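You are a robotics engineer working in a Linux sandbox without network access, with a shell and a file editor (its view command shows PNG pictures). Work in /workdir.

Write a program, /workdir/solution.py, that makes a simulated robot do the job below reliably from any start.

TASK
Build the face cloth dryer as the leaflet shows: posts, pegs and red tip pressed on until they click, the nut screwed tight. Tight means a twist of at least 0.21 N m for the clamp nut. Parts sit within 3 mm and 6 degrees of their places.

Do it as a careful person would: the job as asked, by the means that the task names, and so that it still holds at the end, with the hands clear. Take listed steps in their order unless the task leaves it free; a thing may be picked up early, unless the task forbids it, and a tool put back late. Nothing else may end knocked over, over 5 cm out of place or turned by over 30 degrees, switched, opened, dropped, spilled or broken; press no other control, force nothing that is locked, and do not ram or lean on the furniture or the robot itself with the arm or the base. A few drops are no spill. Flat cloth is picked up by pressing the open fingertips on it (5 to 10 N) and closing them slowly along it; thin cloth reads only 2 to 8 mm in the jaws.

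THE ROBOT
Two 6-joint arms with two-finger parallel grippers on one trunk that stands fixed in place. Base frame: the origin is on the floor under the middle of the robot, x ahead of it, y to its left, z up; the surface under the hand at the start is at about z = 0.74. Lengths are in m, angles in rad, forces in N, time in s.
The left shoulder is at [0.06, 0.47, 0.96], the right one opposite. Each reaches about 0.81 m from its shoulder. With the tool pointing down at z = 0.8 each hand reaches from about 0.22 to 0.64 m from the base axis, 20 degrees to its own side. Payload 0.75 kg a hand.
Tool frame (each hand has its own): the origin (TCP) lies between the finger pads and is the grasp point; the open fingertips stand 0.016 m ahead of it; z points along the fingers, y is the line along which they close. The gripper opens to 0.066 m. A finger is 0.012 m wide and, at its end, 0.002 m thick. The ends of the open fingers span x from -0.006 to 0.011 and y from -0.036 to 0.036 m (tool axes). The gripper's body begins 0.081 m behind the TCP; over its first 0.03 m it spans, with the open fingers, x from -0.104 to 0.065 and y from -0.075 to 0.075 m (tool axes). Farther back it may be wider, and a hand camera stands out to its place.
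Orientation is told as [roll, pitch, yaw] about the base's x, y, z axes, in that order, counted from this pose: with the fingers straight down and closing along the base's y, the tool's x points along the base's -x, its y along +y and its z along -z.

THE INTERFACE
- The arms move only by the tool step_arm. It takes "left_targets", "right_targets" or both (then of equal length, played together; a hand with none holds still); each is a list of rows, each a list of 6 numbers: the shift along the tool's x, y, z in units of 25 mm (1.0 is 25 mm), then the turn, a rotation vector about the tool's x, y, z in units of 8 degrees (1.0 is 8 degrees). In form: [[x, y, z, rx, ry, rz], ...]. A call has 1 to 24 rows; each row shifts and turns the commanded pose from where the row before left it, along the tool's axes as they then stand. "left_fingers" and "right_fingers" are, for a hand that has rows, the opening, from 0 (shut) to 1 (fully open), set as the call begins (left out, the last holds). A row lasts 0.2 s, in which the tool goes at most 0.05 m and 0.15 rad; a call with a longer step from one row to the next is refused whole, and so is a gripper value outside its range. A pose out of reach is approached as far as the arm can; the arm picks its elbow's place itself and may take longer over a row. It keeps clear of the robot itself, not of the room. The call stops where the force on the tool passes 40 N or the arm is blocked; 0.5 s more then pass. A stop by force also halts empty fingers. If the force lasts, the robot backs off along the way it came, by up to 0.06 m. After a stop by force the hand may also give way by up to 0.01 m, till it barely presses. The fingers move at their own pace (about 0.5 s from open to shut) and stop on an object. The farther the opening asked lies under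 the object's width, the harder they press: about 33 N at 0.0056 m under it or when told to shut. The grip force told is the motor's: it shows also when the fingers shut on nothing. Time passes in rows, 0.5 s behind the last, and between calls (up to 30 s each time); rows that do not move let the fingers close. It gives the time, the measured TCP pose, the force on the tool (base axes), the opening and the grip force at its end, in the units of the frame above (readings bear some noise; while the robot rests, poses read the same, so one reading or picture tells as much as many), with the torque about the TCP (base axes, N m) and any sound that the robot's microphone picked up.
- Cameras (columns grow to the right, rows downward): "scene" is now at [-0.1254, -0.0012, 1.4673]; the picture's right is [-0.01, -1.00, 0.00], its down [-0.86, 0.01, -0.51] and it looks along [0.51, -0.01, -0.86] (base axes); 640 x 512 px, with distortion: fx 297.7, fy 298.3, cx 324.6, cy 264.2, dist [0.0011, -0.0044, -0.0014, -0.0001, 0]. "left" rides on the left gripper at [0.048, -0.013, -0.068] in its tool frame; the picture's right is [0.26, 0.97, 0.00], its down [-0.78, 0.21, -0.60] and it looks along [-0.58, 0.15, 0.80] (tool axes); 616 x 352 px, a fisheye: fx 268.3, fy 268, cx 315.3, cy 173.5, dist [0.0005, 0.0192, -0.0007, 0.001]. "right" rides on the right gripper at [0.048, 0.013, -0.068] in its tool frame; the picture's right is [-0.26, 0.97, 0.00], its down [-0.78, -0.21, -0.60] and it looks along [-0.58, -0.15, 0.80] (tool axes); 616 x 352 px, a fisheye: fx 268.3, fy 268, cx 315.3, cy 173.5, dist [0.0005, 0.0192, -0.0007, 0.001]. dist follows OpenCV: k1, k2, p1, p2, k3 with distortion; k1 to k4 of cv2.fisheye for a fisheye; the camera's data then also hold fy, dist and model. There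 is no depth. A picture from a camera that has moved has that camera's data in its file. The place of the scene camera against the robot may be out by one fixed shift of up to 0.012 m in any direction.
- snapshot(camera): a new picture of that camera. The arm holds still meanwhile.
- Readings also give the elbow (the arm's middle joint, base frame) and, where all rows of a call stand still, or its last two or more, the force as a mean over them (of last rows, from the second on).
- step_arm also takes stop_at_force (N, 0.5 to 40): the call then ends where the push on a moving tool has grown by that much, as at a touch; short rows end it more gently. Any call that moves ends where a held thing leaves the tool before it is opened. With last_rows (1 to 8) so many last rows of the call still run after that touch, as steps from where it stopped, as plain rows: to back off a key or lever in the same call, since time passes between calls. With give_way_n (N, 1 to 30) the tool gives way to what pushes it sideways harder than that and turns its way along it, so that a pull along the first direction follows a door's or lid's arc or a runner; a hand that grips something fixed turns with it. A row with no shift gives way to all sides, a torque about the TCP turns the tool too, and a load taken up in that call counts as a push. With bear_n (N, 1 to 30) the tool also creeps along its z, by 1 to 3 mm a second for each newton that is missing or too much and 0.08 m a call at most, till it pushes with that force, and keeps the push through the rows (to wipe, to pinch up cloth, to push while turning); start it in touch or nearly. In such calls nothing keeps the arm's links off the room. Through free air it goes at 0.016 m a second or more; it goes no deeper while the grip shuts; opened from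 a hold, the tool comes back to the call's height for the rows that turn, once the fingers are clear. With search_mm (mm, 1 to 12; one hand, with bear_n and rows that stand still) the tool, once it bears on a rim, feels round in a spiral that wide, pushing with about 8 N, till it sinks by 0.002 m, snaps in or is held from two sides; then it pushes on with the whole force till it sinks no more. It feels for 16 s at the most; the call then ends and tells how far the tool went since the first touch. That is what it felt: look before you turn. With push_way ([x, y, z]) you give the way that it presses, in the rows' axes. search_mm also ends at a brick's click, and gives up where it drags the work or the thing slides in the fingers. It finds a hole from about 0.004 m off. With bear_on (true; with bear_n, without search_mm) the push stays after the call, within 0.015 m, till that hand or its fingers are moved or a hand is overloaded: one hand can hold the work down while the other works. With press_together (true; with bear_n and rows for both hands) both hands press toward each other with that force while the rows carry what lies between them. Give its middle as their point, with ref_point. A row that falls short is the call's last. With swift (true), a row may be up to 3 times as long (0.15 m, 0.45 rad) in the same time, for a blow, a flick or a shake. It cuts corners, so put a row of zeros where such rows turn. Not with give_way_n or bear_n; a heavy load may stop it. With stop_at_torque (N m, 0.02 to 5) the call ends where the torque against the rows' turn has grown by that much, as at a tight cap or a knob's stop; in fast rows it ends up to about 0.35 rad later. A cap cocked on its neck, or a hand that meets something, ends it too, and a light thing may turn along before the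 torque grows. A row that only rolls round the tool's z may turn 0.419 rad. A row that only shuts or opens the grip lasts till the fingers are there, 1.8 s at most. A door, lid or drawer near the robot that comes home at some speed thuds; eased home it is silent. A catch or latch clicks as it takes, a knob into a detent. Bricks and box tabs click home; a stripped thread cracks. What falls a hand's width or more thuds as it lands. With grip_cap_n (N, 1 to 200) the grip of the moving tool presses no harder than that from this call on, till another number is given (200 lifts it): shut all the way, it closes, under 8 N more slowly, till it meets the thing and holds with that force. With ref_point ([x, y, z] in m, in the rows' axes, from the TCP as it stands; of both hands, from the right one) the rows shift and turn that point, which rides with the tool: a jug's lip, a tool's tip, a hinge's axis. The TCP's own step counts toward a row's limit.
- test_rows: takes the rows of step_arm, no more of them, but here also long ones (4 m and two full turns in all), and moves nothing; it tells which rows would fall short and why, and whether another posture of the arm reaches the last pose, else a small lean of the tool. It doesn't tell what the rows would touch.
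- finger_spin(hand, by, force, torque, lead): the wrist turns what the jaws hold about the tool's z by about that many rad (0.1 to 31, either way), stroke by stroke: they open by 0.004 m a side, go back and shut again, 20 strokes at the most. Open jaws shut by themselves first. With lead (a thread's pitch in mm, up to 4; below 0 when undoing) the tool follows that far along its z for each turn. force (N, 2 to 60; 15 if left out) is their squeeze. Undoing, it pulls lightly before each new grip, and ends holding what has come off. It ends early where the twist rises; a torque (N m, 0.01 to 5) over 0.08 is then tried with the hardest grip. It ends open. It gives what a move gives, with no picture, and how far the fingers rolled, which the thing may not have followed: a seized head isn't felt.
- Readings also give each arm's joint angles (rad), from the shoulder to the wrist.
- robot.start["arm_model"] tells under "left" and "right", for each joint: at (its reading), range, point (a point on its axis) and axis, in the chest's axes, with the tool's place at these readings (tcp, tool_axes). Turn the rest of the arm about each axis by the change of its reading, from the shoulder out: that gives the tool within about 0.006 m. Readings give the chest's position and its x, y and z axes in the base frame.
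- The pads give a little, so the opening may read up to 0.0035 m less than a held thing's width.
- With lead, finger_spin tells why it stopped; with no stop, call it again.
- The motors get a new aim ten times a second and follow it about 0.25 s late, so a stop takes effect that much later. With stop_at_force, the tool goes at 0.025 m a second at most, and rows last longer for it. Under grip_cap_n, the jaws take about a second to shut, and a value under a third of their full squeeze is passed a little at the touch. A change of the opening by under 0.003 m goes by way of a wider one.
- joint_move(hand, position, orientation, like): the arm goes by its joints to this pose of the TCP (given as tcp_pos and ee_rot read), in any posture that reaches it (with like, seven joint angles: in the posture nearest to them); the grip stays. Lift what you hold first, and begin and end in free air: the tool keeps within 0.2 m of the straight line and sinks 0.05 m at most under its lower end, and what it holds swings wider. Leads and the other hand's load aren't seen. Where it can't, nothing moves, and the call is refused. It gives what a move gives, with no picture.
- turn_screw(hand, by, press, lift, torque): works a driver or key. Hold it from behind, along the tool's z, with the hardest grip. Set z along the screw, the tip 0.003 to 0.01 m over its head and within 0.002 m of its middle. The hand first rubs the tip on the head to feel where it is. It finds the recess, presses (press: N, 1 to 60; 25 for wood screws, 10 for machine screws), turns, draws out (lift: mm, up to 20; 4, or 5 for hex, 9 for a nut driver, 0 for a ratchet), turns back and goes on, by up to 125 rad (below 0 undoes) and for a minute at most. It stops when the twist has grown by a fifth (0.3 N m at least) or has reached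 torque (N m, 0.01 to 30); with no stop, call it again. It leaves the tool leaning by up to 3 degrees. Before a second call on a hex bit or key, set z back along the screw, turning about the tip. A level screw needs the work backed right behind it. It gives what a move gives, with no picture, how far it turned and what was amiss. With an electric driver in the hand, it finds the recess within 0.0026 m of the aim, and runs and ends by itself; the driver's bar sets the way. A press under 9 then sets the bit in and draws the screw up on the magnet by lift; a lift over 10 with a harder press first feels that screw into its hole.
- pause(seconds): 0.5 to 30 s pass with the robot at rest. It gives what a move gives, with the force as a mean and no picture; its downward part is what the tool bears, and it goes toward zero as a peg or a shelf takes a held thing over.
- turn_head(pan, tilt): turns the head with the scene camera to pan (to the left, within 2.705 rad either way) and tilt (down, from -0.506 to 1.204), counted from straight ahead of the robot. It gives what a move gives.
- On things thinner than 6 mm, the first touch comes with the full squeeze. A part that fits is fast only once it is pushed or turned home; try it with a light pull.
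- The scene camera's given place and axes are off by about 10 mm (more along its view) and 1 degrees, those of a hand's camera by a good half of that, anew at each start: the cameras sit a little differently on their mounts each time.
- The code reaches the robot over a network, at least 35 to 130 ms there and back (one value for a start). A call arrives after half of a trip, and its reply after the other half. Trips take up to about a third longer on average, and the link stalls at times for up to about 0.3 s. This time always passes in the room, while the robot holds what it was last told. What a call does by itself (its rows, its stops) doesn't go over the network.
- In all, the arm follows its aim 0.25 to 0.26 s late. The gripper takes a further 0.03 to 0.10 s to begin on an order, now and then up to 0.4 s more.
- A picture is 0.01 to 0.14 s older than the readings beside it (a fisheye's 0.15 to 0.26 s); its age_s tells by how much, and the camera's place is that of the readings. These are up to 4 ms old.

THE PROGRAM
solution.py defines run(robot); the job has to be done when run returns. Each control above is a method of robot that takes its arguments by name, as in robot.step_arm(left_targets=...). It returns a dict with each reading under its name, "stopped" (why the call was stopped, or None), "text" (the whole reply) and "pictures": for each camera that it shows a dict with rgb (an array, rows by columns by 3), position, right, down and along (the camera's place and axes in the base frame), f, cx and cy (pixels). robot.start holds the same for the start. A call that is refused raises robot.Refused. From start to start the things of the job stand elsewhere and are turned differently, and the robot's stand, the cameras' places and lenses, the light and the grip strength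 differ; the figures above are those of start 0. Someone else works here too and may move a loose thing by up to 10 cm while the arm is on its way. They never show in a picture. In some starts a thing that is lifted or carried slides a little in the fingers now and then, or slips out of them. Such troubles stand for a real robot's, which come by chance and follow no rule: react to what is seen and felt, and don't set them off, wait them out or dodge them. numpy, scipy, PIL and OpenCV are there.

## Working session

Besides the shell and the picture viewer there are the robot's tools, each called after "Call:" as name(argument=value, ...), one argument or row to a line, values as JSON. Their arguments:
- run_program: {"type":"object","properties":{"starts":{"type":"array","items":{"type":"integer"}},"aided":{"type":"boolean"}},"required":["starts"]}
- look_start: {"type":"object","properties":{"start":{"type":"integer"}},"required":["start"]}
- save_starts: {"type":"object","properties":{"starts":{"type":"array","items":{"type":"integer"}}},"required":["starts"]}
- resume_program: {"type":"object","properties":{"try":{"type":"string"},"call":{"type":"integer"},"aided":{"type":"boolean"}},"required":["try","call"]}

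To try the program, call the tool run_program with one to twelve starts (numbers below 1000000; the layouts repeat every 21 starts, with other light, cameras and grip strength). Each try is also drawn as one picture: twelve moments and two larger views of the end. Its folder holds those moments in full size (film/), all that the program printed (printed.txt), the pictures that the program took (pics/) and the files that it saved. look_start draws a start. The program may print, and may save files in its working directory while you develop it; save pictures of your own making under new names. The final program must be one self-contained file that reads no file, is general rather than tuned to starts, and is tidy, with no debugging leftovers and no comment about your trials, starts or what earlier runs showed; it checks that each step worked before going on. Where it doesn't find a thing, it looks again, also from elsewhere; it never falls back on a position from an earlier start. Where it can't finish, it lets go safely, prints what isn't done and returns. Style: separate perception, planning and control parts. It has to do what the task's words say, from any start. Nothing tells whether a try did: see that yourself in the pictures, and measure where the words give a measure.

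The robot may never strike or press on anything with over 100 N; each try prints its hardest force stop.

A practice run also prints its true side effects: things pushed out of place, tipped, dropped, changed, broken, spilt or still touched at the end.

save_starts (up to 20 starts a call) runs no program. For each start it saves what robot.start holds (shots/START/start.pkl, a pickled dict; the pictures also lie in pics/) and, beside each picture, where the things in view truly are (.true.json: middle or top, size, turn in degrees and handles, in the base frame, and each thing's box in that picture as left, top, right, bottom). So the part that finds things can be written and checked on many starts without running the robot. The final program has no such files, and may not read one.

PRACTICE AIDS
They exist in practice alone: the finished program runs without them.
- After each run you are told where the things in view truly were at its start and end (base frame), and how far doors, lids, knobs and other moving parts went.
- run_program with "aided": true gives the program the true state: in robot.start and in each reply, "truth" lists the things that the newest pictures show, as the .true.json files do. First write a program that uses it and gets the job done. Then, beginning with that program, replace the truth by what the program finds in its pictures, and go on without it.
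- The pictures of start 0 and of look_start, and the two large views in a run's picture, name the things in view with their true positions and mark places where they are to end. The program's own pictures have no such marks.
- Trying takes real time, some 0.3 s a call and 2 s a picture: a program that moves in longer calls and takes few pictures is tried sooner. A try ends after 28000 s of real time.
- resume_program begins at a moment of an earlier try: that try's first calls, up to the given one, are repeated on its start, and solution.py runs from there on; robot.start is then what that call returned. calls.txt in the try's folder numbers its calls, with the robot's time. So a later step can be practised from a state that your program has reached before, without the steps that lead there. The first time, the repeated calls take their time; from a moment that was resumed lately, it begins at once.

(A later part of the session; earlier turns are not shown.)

```bash
cd /workdir/dev; cat nl.py; python nl.py 033_start52 0 330 | cut -c1-200 | head -150
```

```text
"""nl.py RUN n0 n1 [regex to drop]: notes between two calls"""
import sys,glob,re
d=glob.glob('/workdir/runs/%s*'%sys.argv[1])[0]; drop=sys.argv[4] if len(sys.argv)>4 else 'moved|CHECK trouble'
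for l in open(d+'/notes.txt'):
    m=re.match(r'\[(\d+) (\d+)s \d+c\]\s*(.*)',l)
    if m and int(sys.argv[2])<=int(m[1])<=int(sys.argv[3]) and not re.search(drop,l): print(m[1],m[2]+'s',re.sub(r'\s+',' ',m[3]).replace('[ ','[').replace('. ',' ').replace('np.float64','')[:170])
55 98s CHECK survey
55 98s site [0.448 -0.176 0.74 ] from [0.61 -0.055 0.74 ] [0.753, 0.487]
55 98s tidy dish [0.665 0.354 0.755] later inf
55 98s tidy coupler [0.399 0.206 0.767] later 1.2
55 98s tidy hub [0.576 0.126 0.766] later inf
55 98s ferry inf + 0.00
55 98s ferry inf + 0.01
55 98s ferry inf + 0.14
57 132s look arm 0.93 [1.8 -0.5 -0.6 -1.1 1.1 -0.4]
57 132s drag arm [0.728 -0.225 0.745] [-0.027 0.048 0 ] [0.425 1.098 0.924 -0.414 0.414 0.904] False
62 138s dragged [0 0 0 0 0 0.]
63 140s dragged [-18.1 22.8 -8.5 -0.5 1.1 0.7]
66 146s dryer [1.4 -1.4 0 -0 0 0.3] 0.8642953651505357 ((0.9084005525403445), 354)
66 146s board board 0.0014683114784075357 ((0.8052040518664756), 486) ((0.7960276145560543), 486)
66 146s board rack 0.004661351379855794 ((0.7294380441275923), 1449) ((0.6616448027691462), 1449)
66 146s search ['arm'] [0.574 -0.341] [0.835 -0.061]
84 194s look arm 0.94 [0.7 -0.1 0.4 -0.9 0.8 -0.6]
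84 194s drag arm [0.729 -0.217 0.745] [-0.039 0.039 0 ] [0.411 1.119 0.885 -0.259 0.403 0.7 ] False
89 199s dragged [0 0 0 0 0 0.]
90 201s dragged [-20.7 19.3 -9.7 -0.6 1.1 0.7]
93 207s dryer [1.4 -1.4 0 -0 0 0.3] 0.8624161491418315 ((0.9071904265105891), 354)
93 207s board board 0.0014672452164896654 ((0.8042966151024957), 486) ((0.7996640080491527), 486)
93 207s board rack 0.004675626859938942 ((0.7317763690869921), 1449) ((0.6598024269707287), 1449)
93 207s search ['arm'] [0.569 -0.338] [0.835 -0.058]
109 249s look arm 0.94 [0.1 -0.3 0.3 -0.9 1 -0.5]
109 249s drag arm [0.733 -0.211 0.745] [-0.048 0.027 0 ] [0.384 1.123 0.904 0.124 0.32 0.183] False
112 253s dragged [0 0 0 0 0 0.]
113 254s dragged [-22.3 17.1 -4.5 -0.4 0.6 0.7]
114 256s dragged [-37.9 20.1 -9.5 -0.8 1.3 0.6]
117 262s dryer [1.4 -1.4 0 -0 0 0.2] 0.8623407562744352 ((0.9012731216488524), 354)
117 262s board board 0.001470189288610646 ((0.8044403664554669), 486) ((0.7923210079258188), 486)
117 262s board rack 0.004616333595608868 ((0.7306350127473854), 1449) ((0.6642560087592099), 1449)
117 262s search ['arm'] [0.569 -0.337] [0.835 -0.057]
138 309s look arm 0.85 [-0.4 0.4 1.5 -0.5 2.1 0.4]
138 309s drag arm [0.727 -0.206 0.745] [-0.053 0.014 0 ] [0.407 1.151 0.803 -0.066 0.474 -0.361] False
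142 314s dragged [0 0 0 0 0 0.]
143 316s dragged [-20.7 5.4 -0.1 -0.4 0.3 0.1]
144 317s dragged [-38.5 10.8 -0.2 -0.3 0.2 0.5]
148 324s dryer [1.4 -1.4 0 -0 0 0 ] 0.859958649604244 ((0.9030539081148272), 354)
148 324s board board 0.0014696979869395221 ((0.799299961272221), 486) ((0.7965480975287527), 486)
148 324s board rack 0.005648712145901347 ((0.7317857974633923), 1449) ((0.6671740925502054), 1449)
148 324s search ['arm'] [0.56 -0.339] [0.835 -0.059]
166 367s tidy arm [0.672 -0.192 0.744] later inf
168 373s look arm 0.92 [-0.4 0.4 -0.2 0.5 1.1 1.2]
173 379s grip arm right miss [0.8 0.5 -1.1] width 5.5/6.6
181 392s tidy arm [0.566 -0.198 0.745] lane
185 400s look arm 0.92 [-0.4 -0.7 0.7 -2.5 0.7 0.1]
191 407s grip arm right miss [0.1 -0.5 -0.3] width 8.8/9.9
199 417s tidy arm [0.436 -0.176 0.745] lane
203 427s look arm 0.89 [0.2 0.7 -0.5 -0.7 -1.9 -0.2]
206 431s grip arm right miss [-1.1 -0.2 -0.4] width 9.8/11.1
214 443s tidy nut [0.458 0.167 0.755] later inf
214 443s ferry 0.38 + 0.01
216 453s look nut 0.69 [0.9 0.1 0.6 -1.5 -1.6 -0.7]
221 459s grip nut left miss [0 0.4 0.2] width 30.9/31.0
229 471s tidy nut [0.403 -0.098 0.747] lane
234 483s look nut 0.78 [-2.7 2.3 -0.3 -1.5 2.6 -0.9]
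240 489s grip nut right miss [1.6 0.7 0.9] width 30.4/31.0
248 502s tidy red tip [0.488 0.223 0.755] later inf
248 502s ferry 0.47 + 0.00
250 511s look red tip 0.88 [-0.1 0.1 1.3 2.7 1.1 0.2]
255 516s grip red tip left miss [0.9 0.8 -0.3] width 16.7/17.0
263 530s tidy red tip [0.426 -0.1 0.75 ] lane
267 540s look red tip 0.86 [-1.4 -1.2 1.7 3.4 -0.2 -1.5]
272 546s grip red tip right miss [0.3 0.7 -0.7] width 16.8/17.0
280 557s tidy peg [0.609 -0.26 0.754] later inf
284 567s look peg 0.55 [0.1 0.3 -0 -1 0.5 -0.8]
284 567s !! trying again: the peg is not where it was seen
287 574s dryer [1.4 -1.4 0 -0 0 0.2] 0.8672070220274785 ((0.8970201057774425), 354)
287 574s board board 0.0014704917996430922 ((0.7959484596112728), 486) ((0.7840575220710071), 486)
287 574s board rack 0.003714321111556451 ((0.7270208376763162), 1449) ((0.6826469886963549), 1449)
287 574s search ['peg'] [0.469 -0.4 ] [0.749 -0.12 ]
303 605s site [0.448 -0.176 0.74 ] from [0.61 -0.055 0.74 ] [0.753, 0.487]
303 605s tidy dish [0.665 0.354 0.755] later inf
303 605s ferry inf + 0.01
303 605s ferry inf + 0.01
303 605s ferry 1.12 + 0.01
305 613s look dish 0.66 [1.7 -1.2 0.8 -0.1 0.2 -0.4]
311 619s grip dish left miss [-1.1 0.3 -0.5] width 38.8/39.5
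319 631s tidy dish [0.448 -0.138 0.752] lane
319 631s ferry 0.01 + 0.01
319 631s ferry 0.02 + 0.01
323 648s look dish 0.88 [-0.2 0.3 -3.3 0.4 0.3 -0.4]
323 648s drag dish [0.448 -0.138 0.748] [-0.014 -0.053 0 ] [0.721 0.774 1.348 -0.013 0.981 0.021] False
327 652s dragged [-2.2 -0.9 -5.7 -0.2 0.3 -0 ]
330 658s dryer [1.4 -1.4 0 -0 0 0.3] 0.8607507110719316 ((0.9026378876271887), 354)
330 658s board board 0.0014474029528257493 ((0.895364949763001), 486) ((0.8722855794416727), 486)
330 658s board rack 0.00390558644200667 ((0.7204600220098891), 1449) ((0.6848121151786731), 1449)
330 658s search ['dish'] [0.349 -0.305] [0.581 -0.025]
```

```bash
cd /workdir/dev; python nl.py 033_start52 330 1400 'moved|CHECK trouble|^board|^dryer|^search|^dragged' | cut -c1-150 | head -150
```

```text
330 658s dryer [1.4 -1.4 0 -0 0 0.3] 0.8607507110719316 ((0.9026378876271887), 354)
330 658s board board 0.0014474029528257493 ((0.895364949763001), 486) ((0.8722855794416727), 486)
330 658s board rack 0.00390558644200667 ((0.7204600220098891), 1449) ((0.6848121151786731), 1449)
330 658s search ['dish'] [0.349 -0.305] [0.581 -0.025]
345 699s tidy dish [0.448 -0.138 0.749] lane
345 699s ferry 0.01 + 0.01
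345 699s ferry 0.02 + 0.01
347 709s look dish 0.91 [0.1 0.3 -0.3 0.3 0.3 -0.4]
347 709s drag dish [0.448 -0.138 0.748] [-0.014 -0.053 0 ] [0.715 0.779 1.351 0.003 0.974 -0.056] False
352 715s dragged [0 0 0 0 0 0.]
353 716s dragged [-8.2 -22.1 -5.7 -0.6 0.8 -0.5]
356 722s dryer [1.4 -1.3 0 -0 0 0.2] 0.8622642516979855 ((0.8992833962368871), 354)
356 722s board board 0.0014493670590789431 ((0.9005901276015664), 486) ((0.8742115490966945), 486)
356 722s board rack 0.003915863206724435 ((0.7239801053236382), 1449) ((0.6763079863026539), 1449)
356 722s search ['dish'] [0.349 -0.305] [0.581 -0.025]
376 770s tidy dish [0.443 -0.154 0.748] lane
376 770s ferry 0.01 + 0.01
376 770s ferry 0.02 + 0.01
378 780s look dish 0.83 [-0.2 0.2 -0.5 0.1 0.1 -0.3]
378 780s drag dish [0.443 -0.154 0.748] [-0.008 -0.029 0 ] [0.702 0.703 1.504 -0.011 0.836 0.042] False
383 786s dragged [0 0 0 0 0 0.]
384 787s dragged [-6.5 -18.1 -5.4 -0.8 0.9 -0.3]
387 792s dryer [1.4 -1.4 0 -0 0 0.2] 0.8644867547614722 ((0.9037833808960026), 354)
387 792s board board 0.0014450612140375352 ((0.8940988838477366), 486) ((0.8751825234074166), 486)
387 792s board rack 0.0038690547287852928 ((0.7247895918301349), 1449) ((0.675284342862072), 1449)
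387 792s search ['dish'] [0.349 -0.309] [0.579 -0.029]
400 826s tidy dish [0.44 -0.167 0.748] lane
400 826s ferry 0.02 + 0.01
400 826s ferry 0.02 + 0.01
402 835s look dish 0.79 [0.9 1.3 0.2 0.5 -0.2 -0 ]
402 835s drag dish [0.441 -0.166 0.748] [-0.008 -0.029 0 ] [0.688 0.624 1.672 -0.013 0.645 0.055] False
406 840s dragged [0 0 0 0 0 0.]
407 842s dragged [-7.5 -18.9 -4.7 -0.6 0.7 0.1]
410 846s dryer [1.4 -1.3 0 -0 0 0.4] 0.85703488616118 ((0.8919764168058166), 354)
410 846s board board 0.0014451449935531935 ((0.8933462376080376), 486) ((0.8657528857807267), 486)
410 846s board rack 0.004324172153286843 ((0.7264757855104356), 1449) ((0.6786099871604342), 1449)
410 846s search ['dish'] [0.349 -0.321] [0.577 -0.041]
428 893s tidy coupler [0.399 0.206 0.767] later 1.2
428 893s tidy hub [0.576 0.126 0.766] later inf
428 893s tidy peg [0.609 -0.26 0.754] later 3.9
431 908s look peg 0.68 [0.8 -0.2 0.1 -1.5 0.6 0.4]
438 915s grip peg right miss [-1.1 -1 0.9] width 10.4/11.0
445 930s site [0.448 -0.176 0.74 ] from [0.61 -0.055 0.74 ] [0.753, 0.487]
445 930s tidy dish [0.436 -0.181 0.749] lane
445 930s ferry 0.01 + 0.01
445 930s ferry 0.02 + 0.01
448 939s look dish 0.86 [0.1 0.2 -0.5 0.2 0.1 -0.4]
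448 939s drag dish [0.436 -0.181 0.748] [0.026 -0.015 0 ] [0.667 0.66 1.587 -0.002 0.842 0.081] False
452 943s dragged [-2.8 -1.3 -5.7 0 0.2 0 ]
455 949s dryer [1.4 -1.3 0 -0 0 0.4] 0.8560228979649525 ((0.8916535367037778), 354)
455 949s board board 0.0014485156818005995 ((0.8995589796603087), 486) ((0.8724053807458584), 486)
455 949s board rack 0.0032504275361416868 ((0.7471224475610087), 1449) ((0.7258238433419919), 1449)
455 949s search ['dish', 'peg'] [0.349 -0.328] [0.589 -0.048]
470 986s search ['peg'] [0.368 -0.538] [0.648 -0.258]
483 1013s tidy dish [0.436 -0.181 0.748] lane
483 1013s ferry 0.01 + 0.01
483 1013s ferry 0.02 + 0.01
485 1023s look dish 0.85 [0.4 0 -1.2 0.1 0 0.1]
485 1023s drag dish [0.436 -0.181 0.747] [0.026 -0.015 0 ] [0.669 0.666 1.576 -0.003 0.858 -0.073] False
490 1029s dragged [-3.6 -1 -5.5 -0.3 0.6 -0 ]
493 1034s dryer [1.4 -1.4 0 -0 0 0.2] 0.8597574873655437 ((0.8987100362203494), 354)
493 1034s board board 0.0014475650879294255 ((0.9050361088253982), 486) ((0.8750569933958592), 486)
493 1034s board rack 0.0033118745538017746 ((0.7452100929974919), 1449) ((0.7289575755828792), 1449)
493 1034s search ['dish'] [0.349 -0.328] [0.589 -0.048]
510 1080s tidy dish [0.436 -0.181 0.749] lane
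510 1080s ferry 0.01 + 0.01
510 1080s ferry 0.02 + 0.01
512 1089s look dish 0.78 [0.5 -0.2 -1.1 0.3 -0.2 -0.3]
512 1089s drag dish [0.436 -0.181 0.748] [0.026 -0.015 0 ] [0.677 0.593 1.728 -0.02 0.636 -0.041] False
515 1093s dragged [0 0 0 0 0 0.]
516 1095s dragged [11.1 -10.6 -4.2 -0.6 0.3 -0.4]
520 1102s dryer [1.4 -1.4 0 -0 0 0.1] 0.8612066714813059 ((0.8981058306010783), 355)
520 1102s board board 0.0014470017968369886 ((0.8958564457489087), 486) ((0.8706118115294571), 486)
520 1102s board rack 0.0033078324667709103 ((0.7579431078299192), 1449) ((0.7317108447759938), 1449)
520 1102s search ['dish'] [0.349 -0.328] [0.589 -0.048]
537 1141s tidy dish [0.446 -0.191 0.749] lane
537 1141s ferry 0.02 + 0.01
537 1141s ferry 0.02 + 0.01
539 1152s look dish 0.90 [0.6 -0.4 -0.6 -0 0.1 -0 ]
539 1152s drag dish [0.447 -0.191 0.748] [-0.015 0.026 0 ] [0.625 0.658 1.592 0.001 0.822 0.051] False
544 1157s dragged [0 0 0 0 0 0.]
545 1159s dragged [-11.4 14.3 -2.9 -0.1 0.3 0.2]
549 1165s dryer [1.4 -1.4 0 -0 0 0.2] 0.8595657723113053 ((0.8963945557785546), 354)
549 1165s board board 0.001440793018226194 ((0.8882890555146445), 486) ((0.8737753880259382), 486)
549 1165s board rack 0.003278293677219213 ((0.7527804549770604), 1449) ((0.7284971519535559), 1449)
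549 1165s search ['dish'] [0.349 -0.318] [0.579 -0.038]
565 1204s tidy dish [0.43 -0.176 0.748] lane
565 1204s ferry 0.02 + 0.01
565 1204s ferry 0.02 + 0.01
567 1213s look dish 0.84 [-0.3 -0.1 -0.5 0.3 0.1 -0.1]
567 1213s drag dish [0.43 -0.176 0.748] [0.026 -0.015 0 ] [0.687 0.663 1.581 -0.011 0.859 -0.039] False
572 1219s dragged [0 0 0 0 0 0.]
573 1220s dragged [12.5 -11.9 -4.5 -0.5 0.6 -0.3]
576 1226s dryer [1.4 -1.4 0 -0 0 0.1] 0.8573713893122631 ((0.9019570128595203), 355)
576 1226s board board 0.0014415618126836227 ((0.8884483938103924), 486) ((0.881011170957833), 486)
576 1226s board rack 0.0033206185436772673 ((0.751543783021438), 1449) ((0.7328768223302796), 1449)
576 1226s search ['dish'] [0.349 -0.324] [0.583 -0.044]
592 1265s tidy coupler [0.399 0.206 0.767] later 1.2
592 1265s tidy hub [0.576 0.126 0.766] later inf
592 1265s ferry inf + 0.01
592 1265s ferry inf + 0.08
592 1265s site [0.448 -0.176 0.74 ] from [0.61 -0.055 0.74 ] [0.753, 0.487]
592 1265s tidy dish [0.432 -0.182 0.748] lane
592 1265s ferry 0.01 + 0.01
592 1265s ferry 0.02 + 0.01
594 1283s look dish 0.87 [-0 -0 -0.6 0.1 0.1 -0.2]
594 1283s drag dish [0.432 -0.182 0.748] [0.029 -0.008 0 ] [0.677 0.65 1.608 -0.024 0.836 0.04 ] False
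599 1289s dragged [0 0 0 0 0 0.]
600 1290s dragged [13.2 -7.3 -3.4 -0.6 0.3 -0.4]
604 1297s dryer [1.4 -1.4 0 -0 0 0.2] 0.8601711751681351 ((0.9004366819867945), 354)
604 1297s board board 0.0014415452632647874 ((0.8930747724321019), 486) ((0.8746246113118972), 486)
604 1297s board rack 0.003284986878532292 ((0.7490869443690704), 1449) ((0.7345623633793594), 1449)
604 1297s search ['dish'] [0.349 -0.326] [0.587 -0.046]
622 1342s tidy dish [0.45 -0.188 0.748] lane
622 1342s ferry 0.01 + 0.01
622 1342s ferry 0.02 + 0.01
624 1351s look dish 0.87 [0.5 0.4 -0.5 0.2 -0 0.1]
624 1351s drag dish [0.45 -0.187 0.748] [-0.015 0.026 0 ] [0.627 0.665 1.578 0.004 0.82 -0.056] False
628 1356s dragged [0 0 0 0 0 0.]
629 1358s dragged [-11.8 13.8 -4.6 -0.4 0.5 0.3]
632 1363s dryer [1.4 -1.4 0 -0 0 0.1] 0.8653946383413692 ((0.9040602049983265), 355)
632 1363s board board 0.0014385007868220612 ((0.8947922615175883), 486) ((0.8726702240702968), 486)
632 1363s board rack 0.0033062871825669804 ((0.7453741650421265), 1449) ((0.7315067251142385), 1449)
632 1363s search ['dish'] [0.349 -0.314] [0.583 -0.034]
647 1402s tidy dish [0.444 -0.184 0.748] lane
647 1402s ferry 0.01 + 0.01
647 1402s ferry 0.02 + 0.01
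649 1412s look dish 0.78 [0.8 0.5 -0.2 0.2 -0.2 -0.1]
649 1412s drag dish [0.445 -0.183 0.748] [-0.008 0.029 0 ] [0.647 0.552 1.842 -0.003 0.427 0.019] False
654 1417s dragged [0 0 0 0 0 0.]
655 1419s dragged [-8.3 15.5 -4 -0.3 0.4 0 ]
659 1425s dryer [1.4 -1.4 0 -0 0 0.2] 0.8676275018827098 ((0.8967781711756351), 354)
659 1425s board board 0.0014423448452646204 ((0.8976541719762063), 486) ((0.8839739622379352), 486)
659 1425s board rack 0.0031555732396182368 ((0.7516323759236166), 1449) ((0.7294025628199269), 1449)
659 1425s search ['dish'] [0.349 -0.309] [0.581 -0.029]
674 1468s tidy dish [0.436 -0.166 0.748] lane
674 1468s ferry 0.02 + 0.01
674 1468s ferry 0.02 + 0.01
676 1477s look dish 0.88 [-0.1 0.3 -0 0.3 -0 -0.1]
676 1477s drag dish [0.436 -0.166 0.748] [-0 -0.03 0 ] [0.693 0.659 1.593 -0.005 0.778 0.042] False
679 1481s dragged [0 0 0 0 0 0.]
680 1483s dragged [-2.9 -18.3 -3.8 -0.6 0.6 -0.3]
684 1489s dryer [1.4 -1.4 0 -0 0 0.2] 0.8653700631911619 ((0.897066055139219), 354)
684 1489s board board 0.0014406784937147643 ((0.8886668236110496), 486) ((0.8792214755747775), 486)
684 1489s board rack 0.0032926178845090748 ((0.7540351458826481), 1449) ((0.7310102096815415), 1449)
684 1489s search ['dish'] [0.349 -0.321] [0.576 -0.041]
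704 1538s tidy dish [0.434 -0.191 0.748] lane
704 1538s ferry 0.01 + 0.01
704 1538s ferry 0.02 + 0.01
706 1548s look dish 0.81 [0.2 0.2 -0.2 0.2 0.1 -0.1]
```

```bash
cd /workdir/src; cat k_task.py
```

```text
# ======================================================================
# The job
# ======================================================================

def note(*words):
    print(*words)


def in_lane(part, lane):
    return part.kind.cloud.room(part.pose[None], lane, 9 * MM)[0] < 8 * MM


class Builder:
    PATIENCE = 12

    def __init__(self, robot):
        self.rng = np.random.default_rng(0)
        self.world = World(make_hands(robot.start))
        self.link = Link(robot, self.world.hands)
        self.planner = Planner(self.world, self.rng)
        self.mover = Mover(self.link, self.world, self.rng)
        self.scout = Scout(self.link, self.world, self.planner, self.mover, self.rng)
        self.servos, self.glances = self.mover.servos, []

    # ---- taking, handing over and putting down

    def close_on(self, hand, part, grip, width, gap, approach=None, span=None):
        """Bring the open fingers from where they hover to a grip, or askew of it to straddle a wider span, and shut them."""
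        approach, span = (grip, width) if approach is None else (approach, span)
        servo, in_the_air, self.glances = self.servos[hand], hand.other.load is part, []
        try:
            for back, step, tolerance in ((12, 12, [1.2, 1.2, 3]), (0, 5, [1.8, 1.8, 1.3])):
                station = approach @ shift(z=-back * MM)
                if servo.line(part.pose @ station, step * MM, span + 2 * gap if back else None):
                    raise Trouble(f"the fingers are blocked on their way to the {part.name}")
                if in_the_air and not back:
                    self.home_in(hand, part, station)
                else:
                    servo.settle(part.pose @ station, np.array(tolerance) * MM, 2)
            miss = (inv(part.pose @ approach) @ hand.tool)[:3, 3]
            servo.fingers(0)
            note("  grip", part.name, hand.name, "miss", np.round(miss / MM, 1), "width %.1f/%.1f" % (hand.opening / MM, width / MM))
            if not width - 5 * MM < hand.opening < span + 3.5 * MM:
                raise Trouble(f"the fingers missed the {part.name}")
        except Trouble:
            part.failures += 1
            servo.fingers(max(span, hand.opening) + 2 * gap)
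            servo.line(hand.tool @ shift(z=-self.planner.HOVER))
            raise
        hand.load, hand.grip, hand.width, part.dangles = part, grip @ shift(*miss * [1, 0, 1]), width, False

    def home_in(self, hand, part, grip):
        """Correct until the fingertips are well round a part, which creeps with the other hand that holds it."""
        for _ in range(8):
            goal = part.pose @ grip @ shift(z=0.5 * MM)
            miss = apply(inv(goal) @ hand.tool, FINGERTIP) - FINGERTIP
            note("  home", np.round(miss / MM, 1))
            if (np.abs(miss) < np.array([2.2, 2.2, 1.6]) * MM).all():
                return
            self.servos[hand].settle(goal, np.full(3, 1.2 * MM), 1)
        raise Trouble(f"the fingers do not come round the {part.name}")

    def let_go(self, hand, gap=Kind.GAP):
        servo, hand.load = self.servos[hand], None
        servo.fingers(hand.width + 2 * gap)
        servo.line(hand.tool @ shift(z=-self.planner.BACK - 5 * MM))

    def as_expected(self, hand, part):
        """Measure a part that lies on the table from where a hand hovers; False if it lies otherwise than was thought."""
        expected, picture = part.pose, self.link.picture(hand)
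        earlier = [glance for seen, glance in self.glances if seen is part][-2:]
        self.scout.measure([picture] + earlier, {part: spread([3, 3, 1], [3, 3, 4])}, reconsider=True)
        share = support([picture], part, self.world.things(part))[0]
        self.glances.append((part, picture))
        note("  look", part.name, "%.2f" % share, fmt(offset(part.pose, expected)))
        if share < self.scout.PLAIN - 0.08 * part.doubts:
            part.pose, part.doubts, self.glances = expected, part.doubts + 1, []
            if part.colour:
                part.lose()
            raise Trouble(f"the {part.name} is not where it was seen")
        return not part.shape.differs(part.pose, expected)

    def take(self, part, choices, i):
        """Close on a part that lies on the table; False if that has to be planned anew."""
        hand = choices.hand
        approach, span, _, index = (column[i] for column in part.kind.approaches)
        part.pose = choices.poses[i]
        hover = part.pose @ approach @ shift(z=-self.planner.HOVER)
        q, narrow = hand.nearest(hover, choices.postures[i]), span + 2 * choices.gaps[i]
        roomy = gripper_room(hover[None], WIDE_OPEN, self.world.obstacles())[0] > 7 * MM
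        self.mover.make_room(hand, [q, choices.postures[i]])
        self.mover.travel(hand, q, WIDE_OPEN if roomy else narrow)
        if not self.as_expected(hand, part):
            return False
        self.close_on(hand, part, part.kind.grips[index], part.kind.widths[index], choices.gaps[i], approach, span)
        part.setbacks = 0
        return True

    def pick(self, part, choices, i):
        if not self.take(part, choices, i):
            return None
        hand = choices.hand
        self.servos[hand].line(raised(hand.tool, self.planner.LIFT + 3 * MM))
        return hand

    def put_down(self, hand, poses):
        """Put the held part down in one of these poses or, failing that, on a free place."""
        part, servo = hand.load, self.servos[hand]
        near = (spot for lying in self.planner.ways_to_lie(hand)
                for spot in islice(self.planner.handy_spots(part, hand, self.world.foot.middle, lying=lying), 12))
        while True:
            choice = self.planner.placings(hand, part, poses, joining=False, held=True) if len(poses) else None
            if choice and np.isfinite(choice.costs[0]):
                break
            poses = next(near, None)
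            if poses is None:
                raise Trouble(f"there is no place for the {part.name}")
        q = hand.nearest(raised(choice.poses[0], self.planner.LIFT) @ hand.grip, choice.postures[0])
        self.mover.make_room(hand, [q, choice.postures[0]])
        self.mover.travel(hand, q)
        servo.line(raised(choice.poses[0], 7 * MM) @ hand.grip)
        servo.line(raised(choice.poses[0], -2 * MM) @ hand.grip, step=3 * MM)
        rested = shift(*(part.middle - apply(choice.poses[0], part.shape.middle)) * [1, 1, 0]) @ choice.poses[0]
        self.let_go(hand, 12 * MM if part.dangles else choice.gaps[0])
        part.pose = rested
        if part.dangles or max(R[2] @ rested[2, :3] for R in part.shape.rests) < 0.999:
            part.lose()
        elif self.scout.measure([self.link.picture(hand)], {part: spread([4, 4, 1], [3, 3, 6])})[0] < self.scout.SURE:
            part.pose = rested

    def hand_over(self, giver, costs, copies):
        """Pass the held part to the other hand, in the cheapest of its grips that both arms can meet for."""
        part, taker = giver.load, giver.other
        kind = part.kind
        for i in varied(kind.grips, costs + 0.3 * part.failures * self.rng.random(len(costs)), 8):
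            grip = kind.shape.copies[copies[i]] @ kind.grips[i]
            meeting = self.planner.meeting(giver, grip)
            if meeting:
                break
        else:
            raise Trouble(f"the hands cannot meet to pass the {part.name}")
        self.mover.make_room(giver, [meeting[0]])
        self.mover.travel(giver, meeting[0])
        hover = taker.nearest(part.pose @ grip @ shift(z=-self.planner.HOVER), meeting[1])
        self.mover.travel(taker, hover, 50 * MM, may_send_away=False)
        pictures = [self.link.picture(giver), self.link.picture(taker)]
        before = part.pose
        share, = self.scout.measure(pictures, {part: held_doubt(giver) + spread(2.5, 0.5)}, anchor=1, reconsider=True)
        note("  meet", part.name, "%.2f" % share, np.round(offset(part.pose, before) / ([MM] * 3 + [DEG] * 3), 1))
        if share < self.scout.FAINT:
            part.pose, part.failures = before, part.failures + 1
            raise Trouble(f"the {part.name} is not seen in the {giver.name} hand")
        giver.grip = inv(part.pose) @ giver.tool
        if part.shape.differs(part.pose, before) and np.linalg.norm(offset(part.pose, before)[3:]) > 0.4:
            return giver
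        part.pose = part.pose @ kind.shape.copies[copies[i]]
        giver.grip = inv(part.pose) @ giver.tool
        self.close_on(taker, part, kind.grips[i], kind.widths[i], kind.GAP)
        self.let_go(giver)
        return taker

    def fetch(self, parts, places):
        """Get one of these like parts into a hand, in a grip that is fit for joining it at one of the places."""
        planner, kind = self.planner, parts[0].kind
        goals = [parent.pose @ seat for parent, seat in places]
        levels = planner.prospects(parts[0], goals)
        hand, handovers = next((hand for hand in self.world.hands if hand.load), None), 0
        for _ in range(10):
            if not hand:
                known = [part for part in parts if part.pose is not None and not part.parent]
                if not known:
                    raise Trouble(f"no {parts[0].name} is to be found")
                cost, part, choices, i = planner.best_pick(known, levels[-1])
                note(" pick", parts[0].name, "%.2f" % cost, choices and choices.hand.name,
                     [[round(float(level[h].min()), 2) for h in self.world.hands] for level in levels])
                if kind.stands and cost > planner.REGRASP + 0.5:
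                    if self.ferry(known[0], levels[0], cost):
                        continue
                if not np.isfinite(cost) or part.failures % 3 == 2:
                    if self.drag(part if np.isfinite(cost) else known[0]):
                        continue
                if not np.isfinite(cost):
                    raise Trouble(f"there is no way to take the {parts[0].name}")
                hand, handovers = self.pick(part, choices, i), 0
                continue
            direct = planner.placings(hand, hand.load, goals, joining=True, held=True).costs[0]
            if kind.stands:
                if np.isfinite(direct):
                    return hand
                self.put_down(hand, [])
                hand = None
                continue
            costs, copies = planner.partners(kind, hand.grip, hand.width)
            costs = costs + planner.HANDOVER + kind.weakness + levels[max(2 - handovers % 4, 0)][hand.other]
            note("  direct %.2f handover %.2f" % (direct, costs.min()))
            if np.isfinite(direct) and direct <= costs.min() + 0.2:
                return hand
            hand, handovers = self.hand_over(hand, costs, copies), handovers + 1
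        raise Trouble(f"the {parts[0].name} could not be brought into a good grip")

    def move(self, part, poses, choices, i):
        hand = self.pick(part, choices, i)
        if hand:
            self.put_down(hand, poses)

    def ferry(self, part, onward, direct_cost=np.inf):
        """Move a part to where it is easier to take, if that is worth it."""
        for cost, poses in self.planner.ferry_spots(part, onward):
            first, choices, i = self.planner.best_move(part, poses)
            note("  ferry %.2f + %.2f" % (first, cost))
            if 0.5 * first + self.planner.REGRASP + cost < direct_cost:
                self.move(part, poses, choices, i)
                return True
        return False

    def drag(self, part, limit=np.inf):
        """Draw a part that is hard to take to a better place, with the shut fingertips; False if there is no way."""
        plan = self.planner.dragging(part, limit)
        if not plan:
            return False
        hand, q, tool, way, behind = plan
        servo, expected, hover = self.servos[hand], part.middle, hand.nearest(raised(tool, self.planner.LIFT), q)
        self.mover.make_room(hand, [hover, q])
        self.mover.travel(hand, hover, 30 * MM)
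        if not self.as_expected(hand, part):
            return True
        tool, self.glances = shift(*part.middle - expected) @ tool, []
        note("  drag", part.name, part.middle, way, q, behind)
        servo.line(raised(tool, 8 * MM), opening=0.0)
        servo.settle(raised(tool, 8 * MM), np.array([1.5, 1.5, 3]) * MM, 2)
        servo.line(tool, 3 * MM)
        if not behind:
            servo.press(tool[:3, 3], -np.outer([2, 4, 4], EZ), -np.outer([1, 1, 1], EZ))
            tool = hand.tool if hand.tool[2, 3] > tool[2, 3] - 5 * MM else tool
        for share in np.linspace(0, 1, int(np.linalg.norm(way) / 0.025) + 2)[1:]:
            note("  dragged", fmt(offset(hand.tool, tool)))
            if behind:
                servo.settle(shift(*(hand.tool - tool)[:2, 3]) @ tool, np.array([5, 5, 1.5]) * MM, 2)
            elif hand.tool[2, 3] < tool[2, 3] - 4.5 * MM:
                break
            servo.line(shift(*way * share) @ tool, 5 * MM, force=np.zeros(3) if behind else 1.5 * unit(way) - 4 * EZ)
        servo.line(raised(hand.tool, self.planner.LIFT))
        part.pose, part.failures = shift(*way / 2) @ part.pose, 0
        part.lose()
        self.scout.search_missing(part.name)
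        return True

    # ---- making room for the dryer

    def tidy(self, part, dryer, lane):
        """Move a part if it lies in the foot's lane, or if it would be hard to take once the dryer stands."""
        world, planner, kind = self.world, self.planner, part.kind
        anyhow = onward = {hand: np.zeros(len(kind.grips)) for hand in world.hands}
        with world.imagining(dryer, part.name):
            if kind.stands:
                onward = planner.prospects(part, [dryer[part.name][0].pose])[0]

        def later(poses=None):
            with world.imagining(dryer, part.name):
                return planner.best_pick([part], onward, poses)[0] - min(*(costs.min() for costs in onward.values()), 9)

        for _ in range(5):
            if part.pose is None:
                return
            now, then, blocking = planner.best_pick([part], anyhow)[0], later(), in_lane(part, lane)
            if now > 3.2 and min(hand.reach(part.middle) for hand in world.hands) > 0.66 and self.drag(part, now - 0.5):
                continue
            if not blocking and (then < 1 or then < now + 0.7):
                return
            note(" tidy", part.name, part.middle, "lane" if blocking else "later %.1f" % then)
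            receiver = min(world.hands, key=lambda hand: onward[hand].min() + 10 * hand.reach(part.middle))
            best = (np.inf,)
            for poses in islice(planner.handy_spots(part, receiver, dryer["foot"][0].middle, lane), 8):
                if not kind.stands or later(poses) < (2 if blocking else min(2, then - 0.6)):
                    best = min(best, (*planner.best_move(part, poses), poses), key=lambda option: option[0])
                if best[0] < 1:
                    break
            if np.isfinite(best[0]):
                hand = self.pick(part, *best[1:3])
< truncated lines 282-451 >
...):
        return self.link.clicks > self.clicks

    @property
    def inside(self):
        astray = self.astray()
        return np.linalg.norm(astray[:2]) < 5 * MM and astray[2] < self.kind.entry - 3 * MM and np.linalg.norm(astray[3:5]) < 10 * DEG

    @property
    def done(self):
        return self.fast if self.kind.clicks else self.astray()[2] < self.kind.slack

    # ---- looking

    def watch(self, eye):
        """Bring the other hand to where it sees the joint across the sight from this eye; tell whether it got there."""
        points = apply(self.home, grid([-0.006, -0.006, 0.004], [0.006, 0.006, self.kind.entry + 0.016], 0.012).reshape(-1, 3))
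        there = self.builder.scout.watch(self.hand.other, points, eye, self.hand, self.postures)
        self.watched |= there
        return there

    def pictures(self, wider=False):
        """A picture from each hand and, if asked, one more from elsewhere."""
        pictures = [self.link.picture(eye) for eye in (self.hand, self.hand.other)[:1 + self.watched]]
        if wider and self.watch(pictures[-1].pose[:3, 3]):
            pictures.append(self.link.picture(self.hand.other))
        if self.parent.name == "arm":
            self.builder.scout.measure_crown(pictures)
        return pictures

    def leeway(self, guide):
        """How far the counterpart may lie from where it is thought to; an arm can only swing about its tenon."""
        if guide.name != "arm":
            return spread([2.5, 2.5, 2], [0.8, 0.8, 3])
        to_middle = about_origin(guide.pose[:3, 3] - guide.middle)
        return to_middle @ spread(1.3, [0.7, 0.7, 2.5]) @ to_middle.T

    def look(self, pictures, doubts, guesses=None):
        """Measure the part and its counterpart against each other; tell whether both are confirmed.

        Of the fits with each of the doubts from each of the guesses, a later one has to be plainly better to be preferred.
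        """
        hand, part, scout = self.hand, self.part, self.builder.scout
        post, hub = (self.world.parts[name][0] for name in ("threaded post", "hub"))
        guide = together([post, hub] if hub.parent and self.parent in (post, hub) else [self.parent])
        before, was, fits = part.pose, guide.pose, []
        if self.inside and not guesses:
            part.pose = shift(*self.home[:3, :2] @ -self.astray()[:2]) @ before
            fits.append((scout.measure_joined(pictures, part, guide), part.pose, guide.pose))
        for doubt, guess in product(doubts, guesses or [before]):
            part.pose, guide.pose = guess, was
            both = {part: doubt, guide: self.leeway(guide)}
            shares = scout.measure(pictures[::-1], both, anchor=-1) if guesses else scout.measure(pictures, both)
            fits.append((shares, part.pose, guide.pose))
        note("  fits", *[np.round(fit[0], 2) for fit in fits]) if len(fits) > 1 else None
        shares, part.pose, guide.pose = fits[np.argmax([sum(fit[0]) - 0.04 * i for i, fit in enumerate(fits)])]
        seen = min(shares[:1 + self.watched]) > Scout.SURE
        note("  moved", fmt(offset(part.pose, before)))
        if seen:
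            self.world.correct(guide.members[0], guide.pose)
        else:
            part.pose = before
        if hand.load:
            hand.grip = inv(part.pose) @ hand.tool
        note("  joint", np.round(shares, 2), fmt(offset(guide.pose, was)), "astray", fmt(self.astray()))
        return seen

    def find(self, pictures):
        """Look for the held part, with ever wider doubts."""
        hand, doubt = self.hand, square_up(self.hand)
        pads = hand.tool @ shift(*FINGERTIP - EZ * 4 * MM)
        turned = [pads @ frame(ry(angle * DEG)) @ inv(pads) @ self.part.pose for angle in (20, -20, 40, -40)]
        return (self.look(pictures, [doubt / 16, doubt]) or self.look(pictures, [4 * doubt, 9 * held_doubt(hand)])
                or self.look(pictures, [2 * doubt], turned))

    def confirm(self, pictures=None):
        """Measure the held part against its counterpart, and make sure that it can still be joined."""
        hand, part = self.hand, self.part
        pictures = pictures or self.pictures()
        found = self.find(pictures)
        if not found:
            pictures = self.pictures(wider=True)
            found = self.find(pictures)
        if part.shape.limbed and self.astray()[2] > self.kind.entry and Judge(pictures, part, self.world.things()).heed_limbs(part):
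            hand.grip = inv(part.pose) @ hand.tool
        elif not found:
            self.world.foot.doubts += 1
            raise Trouble(f"the {part.name} and the {self.parent.name} are not seen as expected")
        if np.linalg.norm(self.astray()[3:]) > 25 * DEG:
            raise Trouble(f"the {part.name} has turned in the fingers")
        tool = self.tool_at(0)
        roomy = gripper_room(tool[None], hand.width, self.world.obstacles(part))[0] > -0.7 * MM
        if not (self.inside or roomy and np.isfinite(hand.strain(hand.nearest(tool, hand.joints)))):
            raise Trouble(f"the {part.name} cannot be joined as it lies in the fingers")

    def check(self):
        """Look for the part in its joint, once the fingers are off it."""
        part, pictures = self.part, self.pictures()
        guesses = [part.pose] * (part.pose is not None) + [self.home @ shift(z=self.kind.entry * share) for share in (0.1, 0.6, 1)]
        for guess in guesses:
            part.pose = guess
            if self.look(pictures, [spread([2, 2, 4], [2, 2, 4])]) and np.linalg.norm(self.astray()[:2]) < 4 * MM:
                break
        else:
            part.pose = self.home
            if not self.fast:
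                part.lose()
                raise Trouble(f"the {part.name} is not on its seat")
        note("  RESULT", part.name, "clicks", self.link.clicks - self.clicks, fmt(self.astray()))

    # ---- moving

    def sweep(self):
        """The postures that the arm takes at work, with the first at the joint's mouth and the last well over it."""
        return [self.hand.nearest(T, self.choice.postures[0]) for T in
                (self.tool_at(self.kind.entry), self.tool_at(0), self.tool_at(0) @ shift(z=-Planner.BACK),
                 self.tool_at(self.kind.lift))]

    def approach(self):
        hand, mover = self.hand, self.builder.mover
        mover.make_room(hand, self.postures)
        mover.travel(hand, self.postures[-1])
        self.watch((hand.rig.tool(self.postures[0]) @ hand.rig.mount)[:3, 3])
        self.confirm()

    def hover(self, height, tolerance):
        """Come to a height over the seat, centred to within the tolerance."""
        self.servo.settle(self.tool_at(height), np.array([tolerance, tolerance, 2 * MM]), 4, inv(self.hand.grip)[:3, 3])

    def push(self, height, force):
        """Bear toward a height over the seat while the push leans round in a circle, so that the bevels guide the part."""
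        around, axes = np.vstack([np.c_[regular(10, 1.0), np.zeros(10)], np.zeros((2, 3))]), self.home[:3, :3].T
        forces = min(0.3 * force, 2.5) * around - force * EZ
        self.servo.press(self.part.pose[:3, 3], forces @ axes, (around - EZ) @ axes, self.tool_at(height))
        note("  push %2d" % force, fmt(self.astray()))

    def enter(self):
        """Set the part on the mouth of the joint and push; tell whether it went in."""
        entry = self.kind.entry
        self.hover(entry + 3.5 * MM, 0.8 * MM)
        note("  hover  ", fmt(self.astray()), np.round(self.aside / MM, 1))
        self.clicks = self.link.clicks
        self.servo.touch(self.tool_at(entry - 2 * MM), np.array([0.5, 0.5, 1.5]) * MM, inv(self.hand.grip)[:3, 3])
        note("  touch  ", fmt(self.astray()))
        for force in (4, 8):
            self.push(entry - 2 * MM, force)
            if self.fast or self.astray()[2] < entry - 4 * MM:
                return True
        return False

    def insert(self):
        """Try where the joint is seen, then where it is seen from more sides, then round about."""
        kind = self.kind
        if kind.clear > kind.entry:
            self.servo.line(self.tool_at(kind.clear + 8 * MM))
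            self.confirm()
            self.hover(kind.clear + 4 * MM, 1.2 * MM)
        for i, self.aside in enumerate(self.PECKS):
            self.servo.line(self.tool_at(kind.entry + 7 * MM))
            self.confirm(self.pictures(wider=i or self.part.setbacks))
            if self.enter():
                return
        raise Trouble(f"the {self.part.name} does not go in")

    def drive(self, forces):
        """Push the part down to its seat, harder only where it sticks, and on till it clicks if it is one that does."""
        level = 0
        for _ in range(10):
            height = self.astray()[2]
            self.push(max(height - 6 * MM, 0), forces[level])
            if self.fast if self.kind.clicks else level and self.astray()[2] < 2 * MM:
                break
            level += self.astray()[2] > height - 1.5 * MM or self.astray()[2] < 3 * MM
            if level == len(forces) or self.astray()[2] < -3 * MM:
                break
        self.servo.relax()

    def fasten(self):
        """Drive the part home; harder only once it is seen to be in its joint, for it may slide or turn in the fingers."""
        for forces in ((4,) if self.kind.clicks else (4, 8), (8, 13), (13, 19, 26)):
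            if not self.fast:
                self.drive(forces)
            if self.fast:
                return
            self.confirm()
            if not self.inside:
                self.confirm(self.pictures(wider=True))
            if not self.inside:
                raise Trouble(f"the {self.part.name} has missed its joint")
            if self.done:
                return

    def retake(self):
        self.builder.close_on(self.hand, self.part, shift(z=MM) @ self.hand.grip, self.hand.width, self.choice.gaps[0])

    def run(self):
        builder, hand, part, gap = self.builder, self.hand, self.part, self.choice.gaps[0]
        self.approach()
        for attempt in range(4):
            try:
                self.retake() if attempt else self.insert()
                self.fasten()
            except Trouble as trouble:
                if hand.load and not self.fast and (self.kind.clicks or not self.inside):
                    self.servo.line(raised(hand.tool, self.kind.lift - self.astray()[2]), 5 * MM)
                    raise
                print(trouble)
            builder.let_go(hand, gap)
            self.check()
            if self.done:
                break
        else:
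            part.fault = f"the {part.name} is not surely home"
        part.parent, part.seat = self.parent, self.seat
        if part.name == "hub":
            self.parent.pose = part.pose @ inv(self.seat)


class Screwing(Joining):
    """Sets the nut on its thread, runs it down with a light grip and turns it tight with a firm one."""

    TIGHT = 0.31  # as read, which includes the wrist's own friction
    LIGHT_GRIP, FULL_GRIP = 16, 200
    fast = done = False

    def turning_posture(self, q, height, tip=EZ * FINGERTIP):
        """The posture near q with a point of the tool on the nut at a height: upright, or leaning as little as the reach demands."""
        hand, point = self.hand, apply(self.home, EZ * (height + 4.5 * MM))
        turn, outward = hand.rig.tool(q)[:3, :3], unit((point - hand.shoulder) * [1, 1, 0])
        tools = [frame(turn_onto(turn[:, 2], unit(lean * outward - self.home[:3, 2])) @ turn, point) for lean in np.arange(0, 0.5, 0.012)]
        postures = hand.nearest(np.array(tools) @ shift(*-tip), q)
        return postures[np.argmax(postures[:, 2] > 0.44)]

    def sweep(self):
        postures = super().sweep()
        turning = [self.turning_posture(postures[0], height) for height in (0, 25 * MM)]
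        return postures[:1] + [q + [0, 0, 0, 0, 0, roll] for q in turning for roll in np.arange(8) * np.pi / 4] + postures[1:]

    def roll_range(self):
        """How far the wrist can roll back and on from where it is."""
        rolls, q = np.arange(0, 3.0, 0.05), self.turning_posture(self.hand.joints, self.astray()[2] + 2 * MM)
        free = np.isfinite(self.hand.strain(np.c_[np.tile(q[:5] + [0, 0, 0, 0, 0.01], (len(rolls), 1)), rolls]))
        return np.array([-1, 1]) * rolls[free].max(initial=1.0) - q[5]

    def retake(self):
        """Each stroke begins with a grip of its own."""

    def regrip(self, firmly=False):
        """Let go, roll back, look, and take the nut again: lightly on the wrist's axis, or firmly in the middle of the pads."""
        hand, part, servo = self.hand, self.part, self.servo
        servo.relax()
        hand.load = None
        servo.fingers(hand.width + 16 * MM)
        servo.roll(self.roll_range()[0])
        if not any(self.look(self.pictures(wider), [spread([1, 1, 3], [1.5, 1.5, 1])]) for wider in (False, True)):
            raise Trouble("the nut is not seen on its thread")
        tip = FINGERTIP * [0.8 if firmly else 0.1, 0, 1]
        goal = hand.rig.tool(self.turning_posture(hand.joints, self.astray()[2], tip))
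        if (np.abs(offset(goal, hand.tool)) > np.repeat([12 * MM, 6 * DEG], 3)).any():
            servo.line(goal)
        servo.settle(goal, np.array([0.8, 0.8, 1.3]) * MM, 4, tip)
        servo.fingers(0, grip_cap_n=self.FULL_GRIP if firmly else self.LIGHT_GRIP)
        note("  regrip", fmt(offset(goal, hand.tool)), "%.1f lean %.1f" % (hand.opening / MM, np.arccos(-goal[2, 2]) / DEG))
        hand.load, hand.grip = part, inv(part.pose) @ hand.tool

    def stroke(self):
        """Turn the nut as far as the wrist can, in slow stages lest the fingers slide off it; tell whether it stalled."""
        servo, down = self.servo, -self.home[None, :3, 2].repeat(2, 0)
        servo.press(self.part.pose[:3, 3], 3 * down, down)
        self.fast = True
        for angle in [self.roll_range()[1] / 3] * 3:
            stopped = servo.roll(angle, 0.13, stop_at_torque=0.13)
            note("  STROKE", bool(stopped), "%.2f %.3f %.1f" % (self.hand.joints[5], servo.torque, self.hand.opening / MM), fmt(self.astray()))
            if stopped or servo.torque > 0.18:
                return True
        return False

    def fasten(self):
        hand, servo = self.hand, self.servo
        if hand.load:
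            self.drive((4, 8))
        try:
            for _ in range(18):
                self.regrip()
                if self.stroke() and self.astray()[2] < 5.5 * MM:
                    self.regrip(firmly=True)
                    self.done = servo.twist(self.TIGHT)
                if self.done:
                    break
            servo.relax()
        finally:
            hand.load = None
            servo.fingers(hand.width + 2 * Kind.GAP, grip_cap_n=self.FULL_GRIP)
        for arm in self.world.parts["arm"]:
            arm.pose = arm.parent.pose @ arm.seat if arm.parent else arm.pose


def run(robot):
    Builder(robot).build()
```

```bash
cd /workdir/src; sed -n 280,452p k_task.py
```

```text
            if np.isfinite(best[0]):
                hand = self.pick(part, *best[1:3])
                if hand:
                    with world.imagining(dryer, part.name):
                        choice = planner.placings(hand, part, best[3], joining=False, held=True)
                    self.put_down(hand, choice.poses[:1] if np.isfinite(choice.costs[0]) else best[3])
                continue
            own = {receiver: anyhow[receiver], receiver.other: anyhow[receiver] + np.inf}
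            if (blocking or then > 2.5) and self.ferry(part, own, planner.best_pick([part], own)[0] + planner.REGRASP):
                continue
            if not (blocking and self.drag(part)):
                return

    def place_foot(self):
        """Slide the foot to where both hands can work on it, once the way is clear."""
        world, foot = self.world, self.world.foot
        slides = 0
        for attempt in range(8):
            site = self.planner.foot_site(0.3 + 0.2 * slides) if attempt < 7 else foot.pose[:3, 3]
            note("site", site, "from", foot.pose[:3, 3], [round(float(h.reach(site)), 3) for h in world.hands])
            way = (site - foot.pose[:3, 3]) * [1, 1, 0]
            lane = [foot.moved(shift(*way * share) @ foot.pose) for share in np.linspace(0.1, 1, 10)]
            there = np.linalg.norm(way) < 5 * MM
            if there or not attempt or any(in_lane(part, lane) for part in world.loose()):
                for part in world.loose():
                    self.tidy(part, world.finished(site), lane)
            if there:
                return
            if not any(in_lane(part, lane) for part in world.loose()):
                self.slide_foot(way)
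                slides += 1

    def slide_foot(self, way):
        foot, best = self.world.foot, (np.inf,)
        for hand in self.world.hands:
            choices = self.planner.pickings(hand, foot)
            costs, postures = choices.costs + foot.kind.flaws, choices.postures
            for share in np.linspace(0.1, 1, 10):
                ends = shift(*way * share) @ choices.poses @ foot.kind.grips
                postures, before = hand.nearest(ends, postures), postures
                costs += np.where(np.abs(postures - before).max(1) < 0.4, 0.15 * hand.strain(postures), np.inf)
            costs += np.where(gripper_room(ends, WIDE_OPEN, self.world.obstacles(foot)) > 5 * MM, 0, np.inf)
            best = min(best, (costs.min(), choices, costs.argmin()), key=lambda option: option[0])
        if not np.isfinite(best[0]):
            raise Trouble("no hand can slide the foot")
        if not self.take(foot, *best[1:]):
            return
        hand = best[1].hand
        servo, goal, level = self.servos[hand], shift(*way) @ hand.tool, foot.pose
        try:
            servo.line(goal)
            force, before = 5.0, np.inf
            for _ in range(25):
                left = (goal - hand.tool)[:3, 3] * [1, 1, 0]
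                force, before = force + 1.5 * (left @ unit(way) > before - 1.5 * MM), left @ unit(way)
                tug = np.outer([force, force / 3], unit(left + 8 * MM * unit(way)))
                note("  tug %.1f" % force, left)
                if before < 3 * MM or force > 24 or servo.press(foot.middle, tug, unit(tug), goal):
                    break
            servo.relax()
        finally:
            self.let_go(hand, 8 * MM)
            foot.pose = shift(*(foot.pose[:2, 3] - level[:2, 3])) @ level
        share, = self.scout.measure([self.link.picture(hand)], {foot: spread([5, 5, 0.5], [0.2, 0.2, 12])})
        note("  foot %.2f" % share, foot.pose[:3, 3])
        if share < self.scout.FAINT:
            foot.lose()
            raise Trouble("the foot is not where it was slid to")

    # ---- joining

    def add(self, name, places):
        """Join one more part of this name at one of the places."""
        if name == "hub":
            places[0][0].pose = self.planner.crown_pose()
        hand = self.fetch(self.world.parts[name], places)
        (Screwing if name == "nut" else Joining)(self, hand, places).run()

    # ---- the whole job

    def next_step(self):
        """Do the next thing that the leaflet asks for; False if there is none."""
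        world = self.world
        if not world.surveyed:
            self.scout.survey()
            world.surveyed = True
        elif not world.foot_placed:
            self.place_foot()
            world.foot_placed = True
        elif world.open_steps():
            self.add(*world.open_steps()[0])
        else:
            return False
        return True

    def recover(self):
        """Put down what is not wanted or keeps failing in its present grip, and look for what is missing."""
        world = self.world
        if world.surveyed and world.open_steps():
            wanted = world.open_steps()[0][0] if world.foot_placed else "foot"
            for hand in world.hands:
                if hand.load:
                    hand.load.setbacks += 1
                    if hand.load.name != wanted or hand.load.colour and (hand.load.dangles or hand.load.setbacks % 4 == 0):
                        self.put_down(hand, [])
            self.scout.search_missing(wanted)
            if world.foot.pose is None:
                raise Trouble("the foot is not to be found")

    def finish(self):
        """Leave the hands empty and clear, and tell what is not done."""
        world = self.world
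        for hand in sorted(world.hands, key=lambda hand: not hand.load):
            try:
                if hand.load:
                    self.put_down(hand, [])
                self.mover.rest(hand)
            except Exception as trouble:
                print(f"the {hand.name} arm stays where it is:", trouble)
        undone = [f"{name} ({len(places)} to go)" for name, places in world.open_steps()]
        undone += [part.fault for part in world.built() if part.fault]
        print("not done: " + ", ".join(undone) if undone else "the dryer is built")

    def build(self):
        troubles = 0
        while troubles < self.PATIENCE:
            try:
                if troubles:
                    self.recover()
                if not self.next_step():
                    break
                troubles = 0
            except Exception as trouble:
                print("trying again:", trouble)
                note(traceback.format_exc()) if not isinstance(trouble, Trouble) else None
                troubles += 1
        self.finish()


def fmt(twist):
    return np.round(twist / ([MM] * 3 + [DEG] * 3), 1)


class Joining:
    """Puts the part that a hand holds on its seat, while the other hand watches."""

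    PECKS = np.array([[0, 0], [0, 0], [0, 0], [1, 0], [-1, 0], [0, 1], [0, -1]]) * 1.6 * MM

    def __init__(self, builder, hand, places):
        self.builder, self.hand, self.part, self.servo = builder, hand, hand.load, builder.servos[hand]
        self.kind, self.world, self.link = self.part.kind, builder.world, builder.link
        self.choice = builder.planner.placings(hand, self.part, [parent.pose @ seat for parent, seat in places], joining=True, held=True)
        if not np.isfinite(self.choice.costs[0]):
            raise Trouble(f"the {self.part.name} cannot be joined in this grip")
        self.parent = places[self.choice.which[0]][0]
        self.seat = inv(self.parent.pose) @ self.choice.poses[0]
        self.watched, self.clicks, self.aside = False, self.link.clicks, np.zeros(2)
        self.postures = self.sweep()

    @property
    def home(self):
        return self.parent.pose @ self.seat

    def tool_at(self, height):
        return self.home @ shift(*self.aside, height) @ self.hand.grip

    def astray(self):
        """The twist from the seat to the part, in the seat's axes."""
        return offset(inv(self.home) @ self.part.pose, np.eye(4))

    @property
    def fast(self):
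        return self.link.clicks > self.clicks
```

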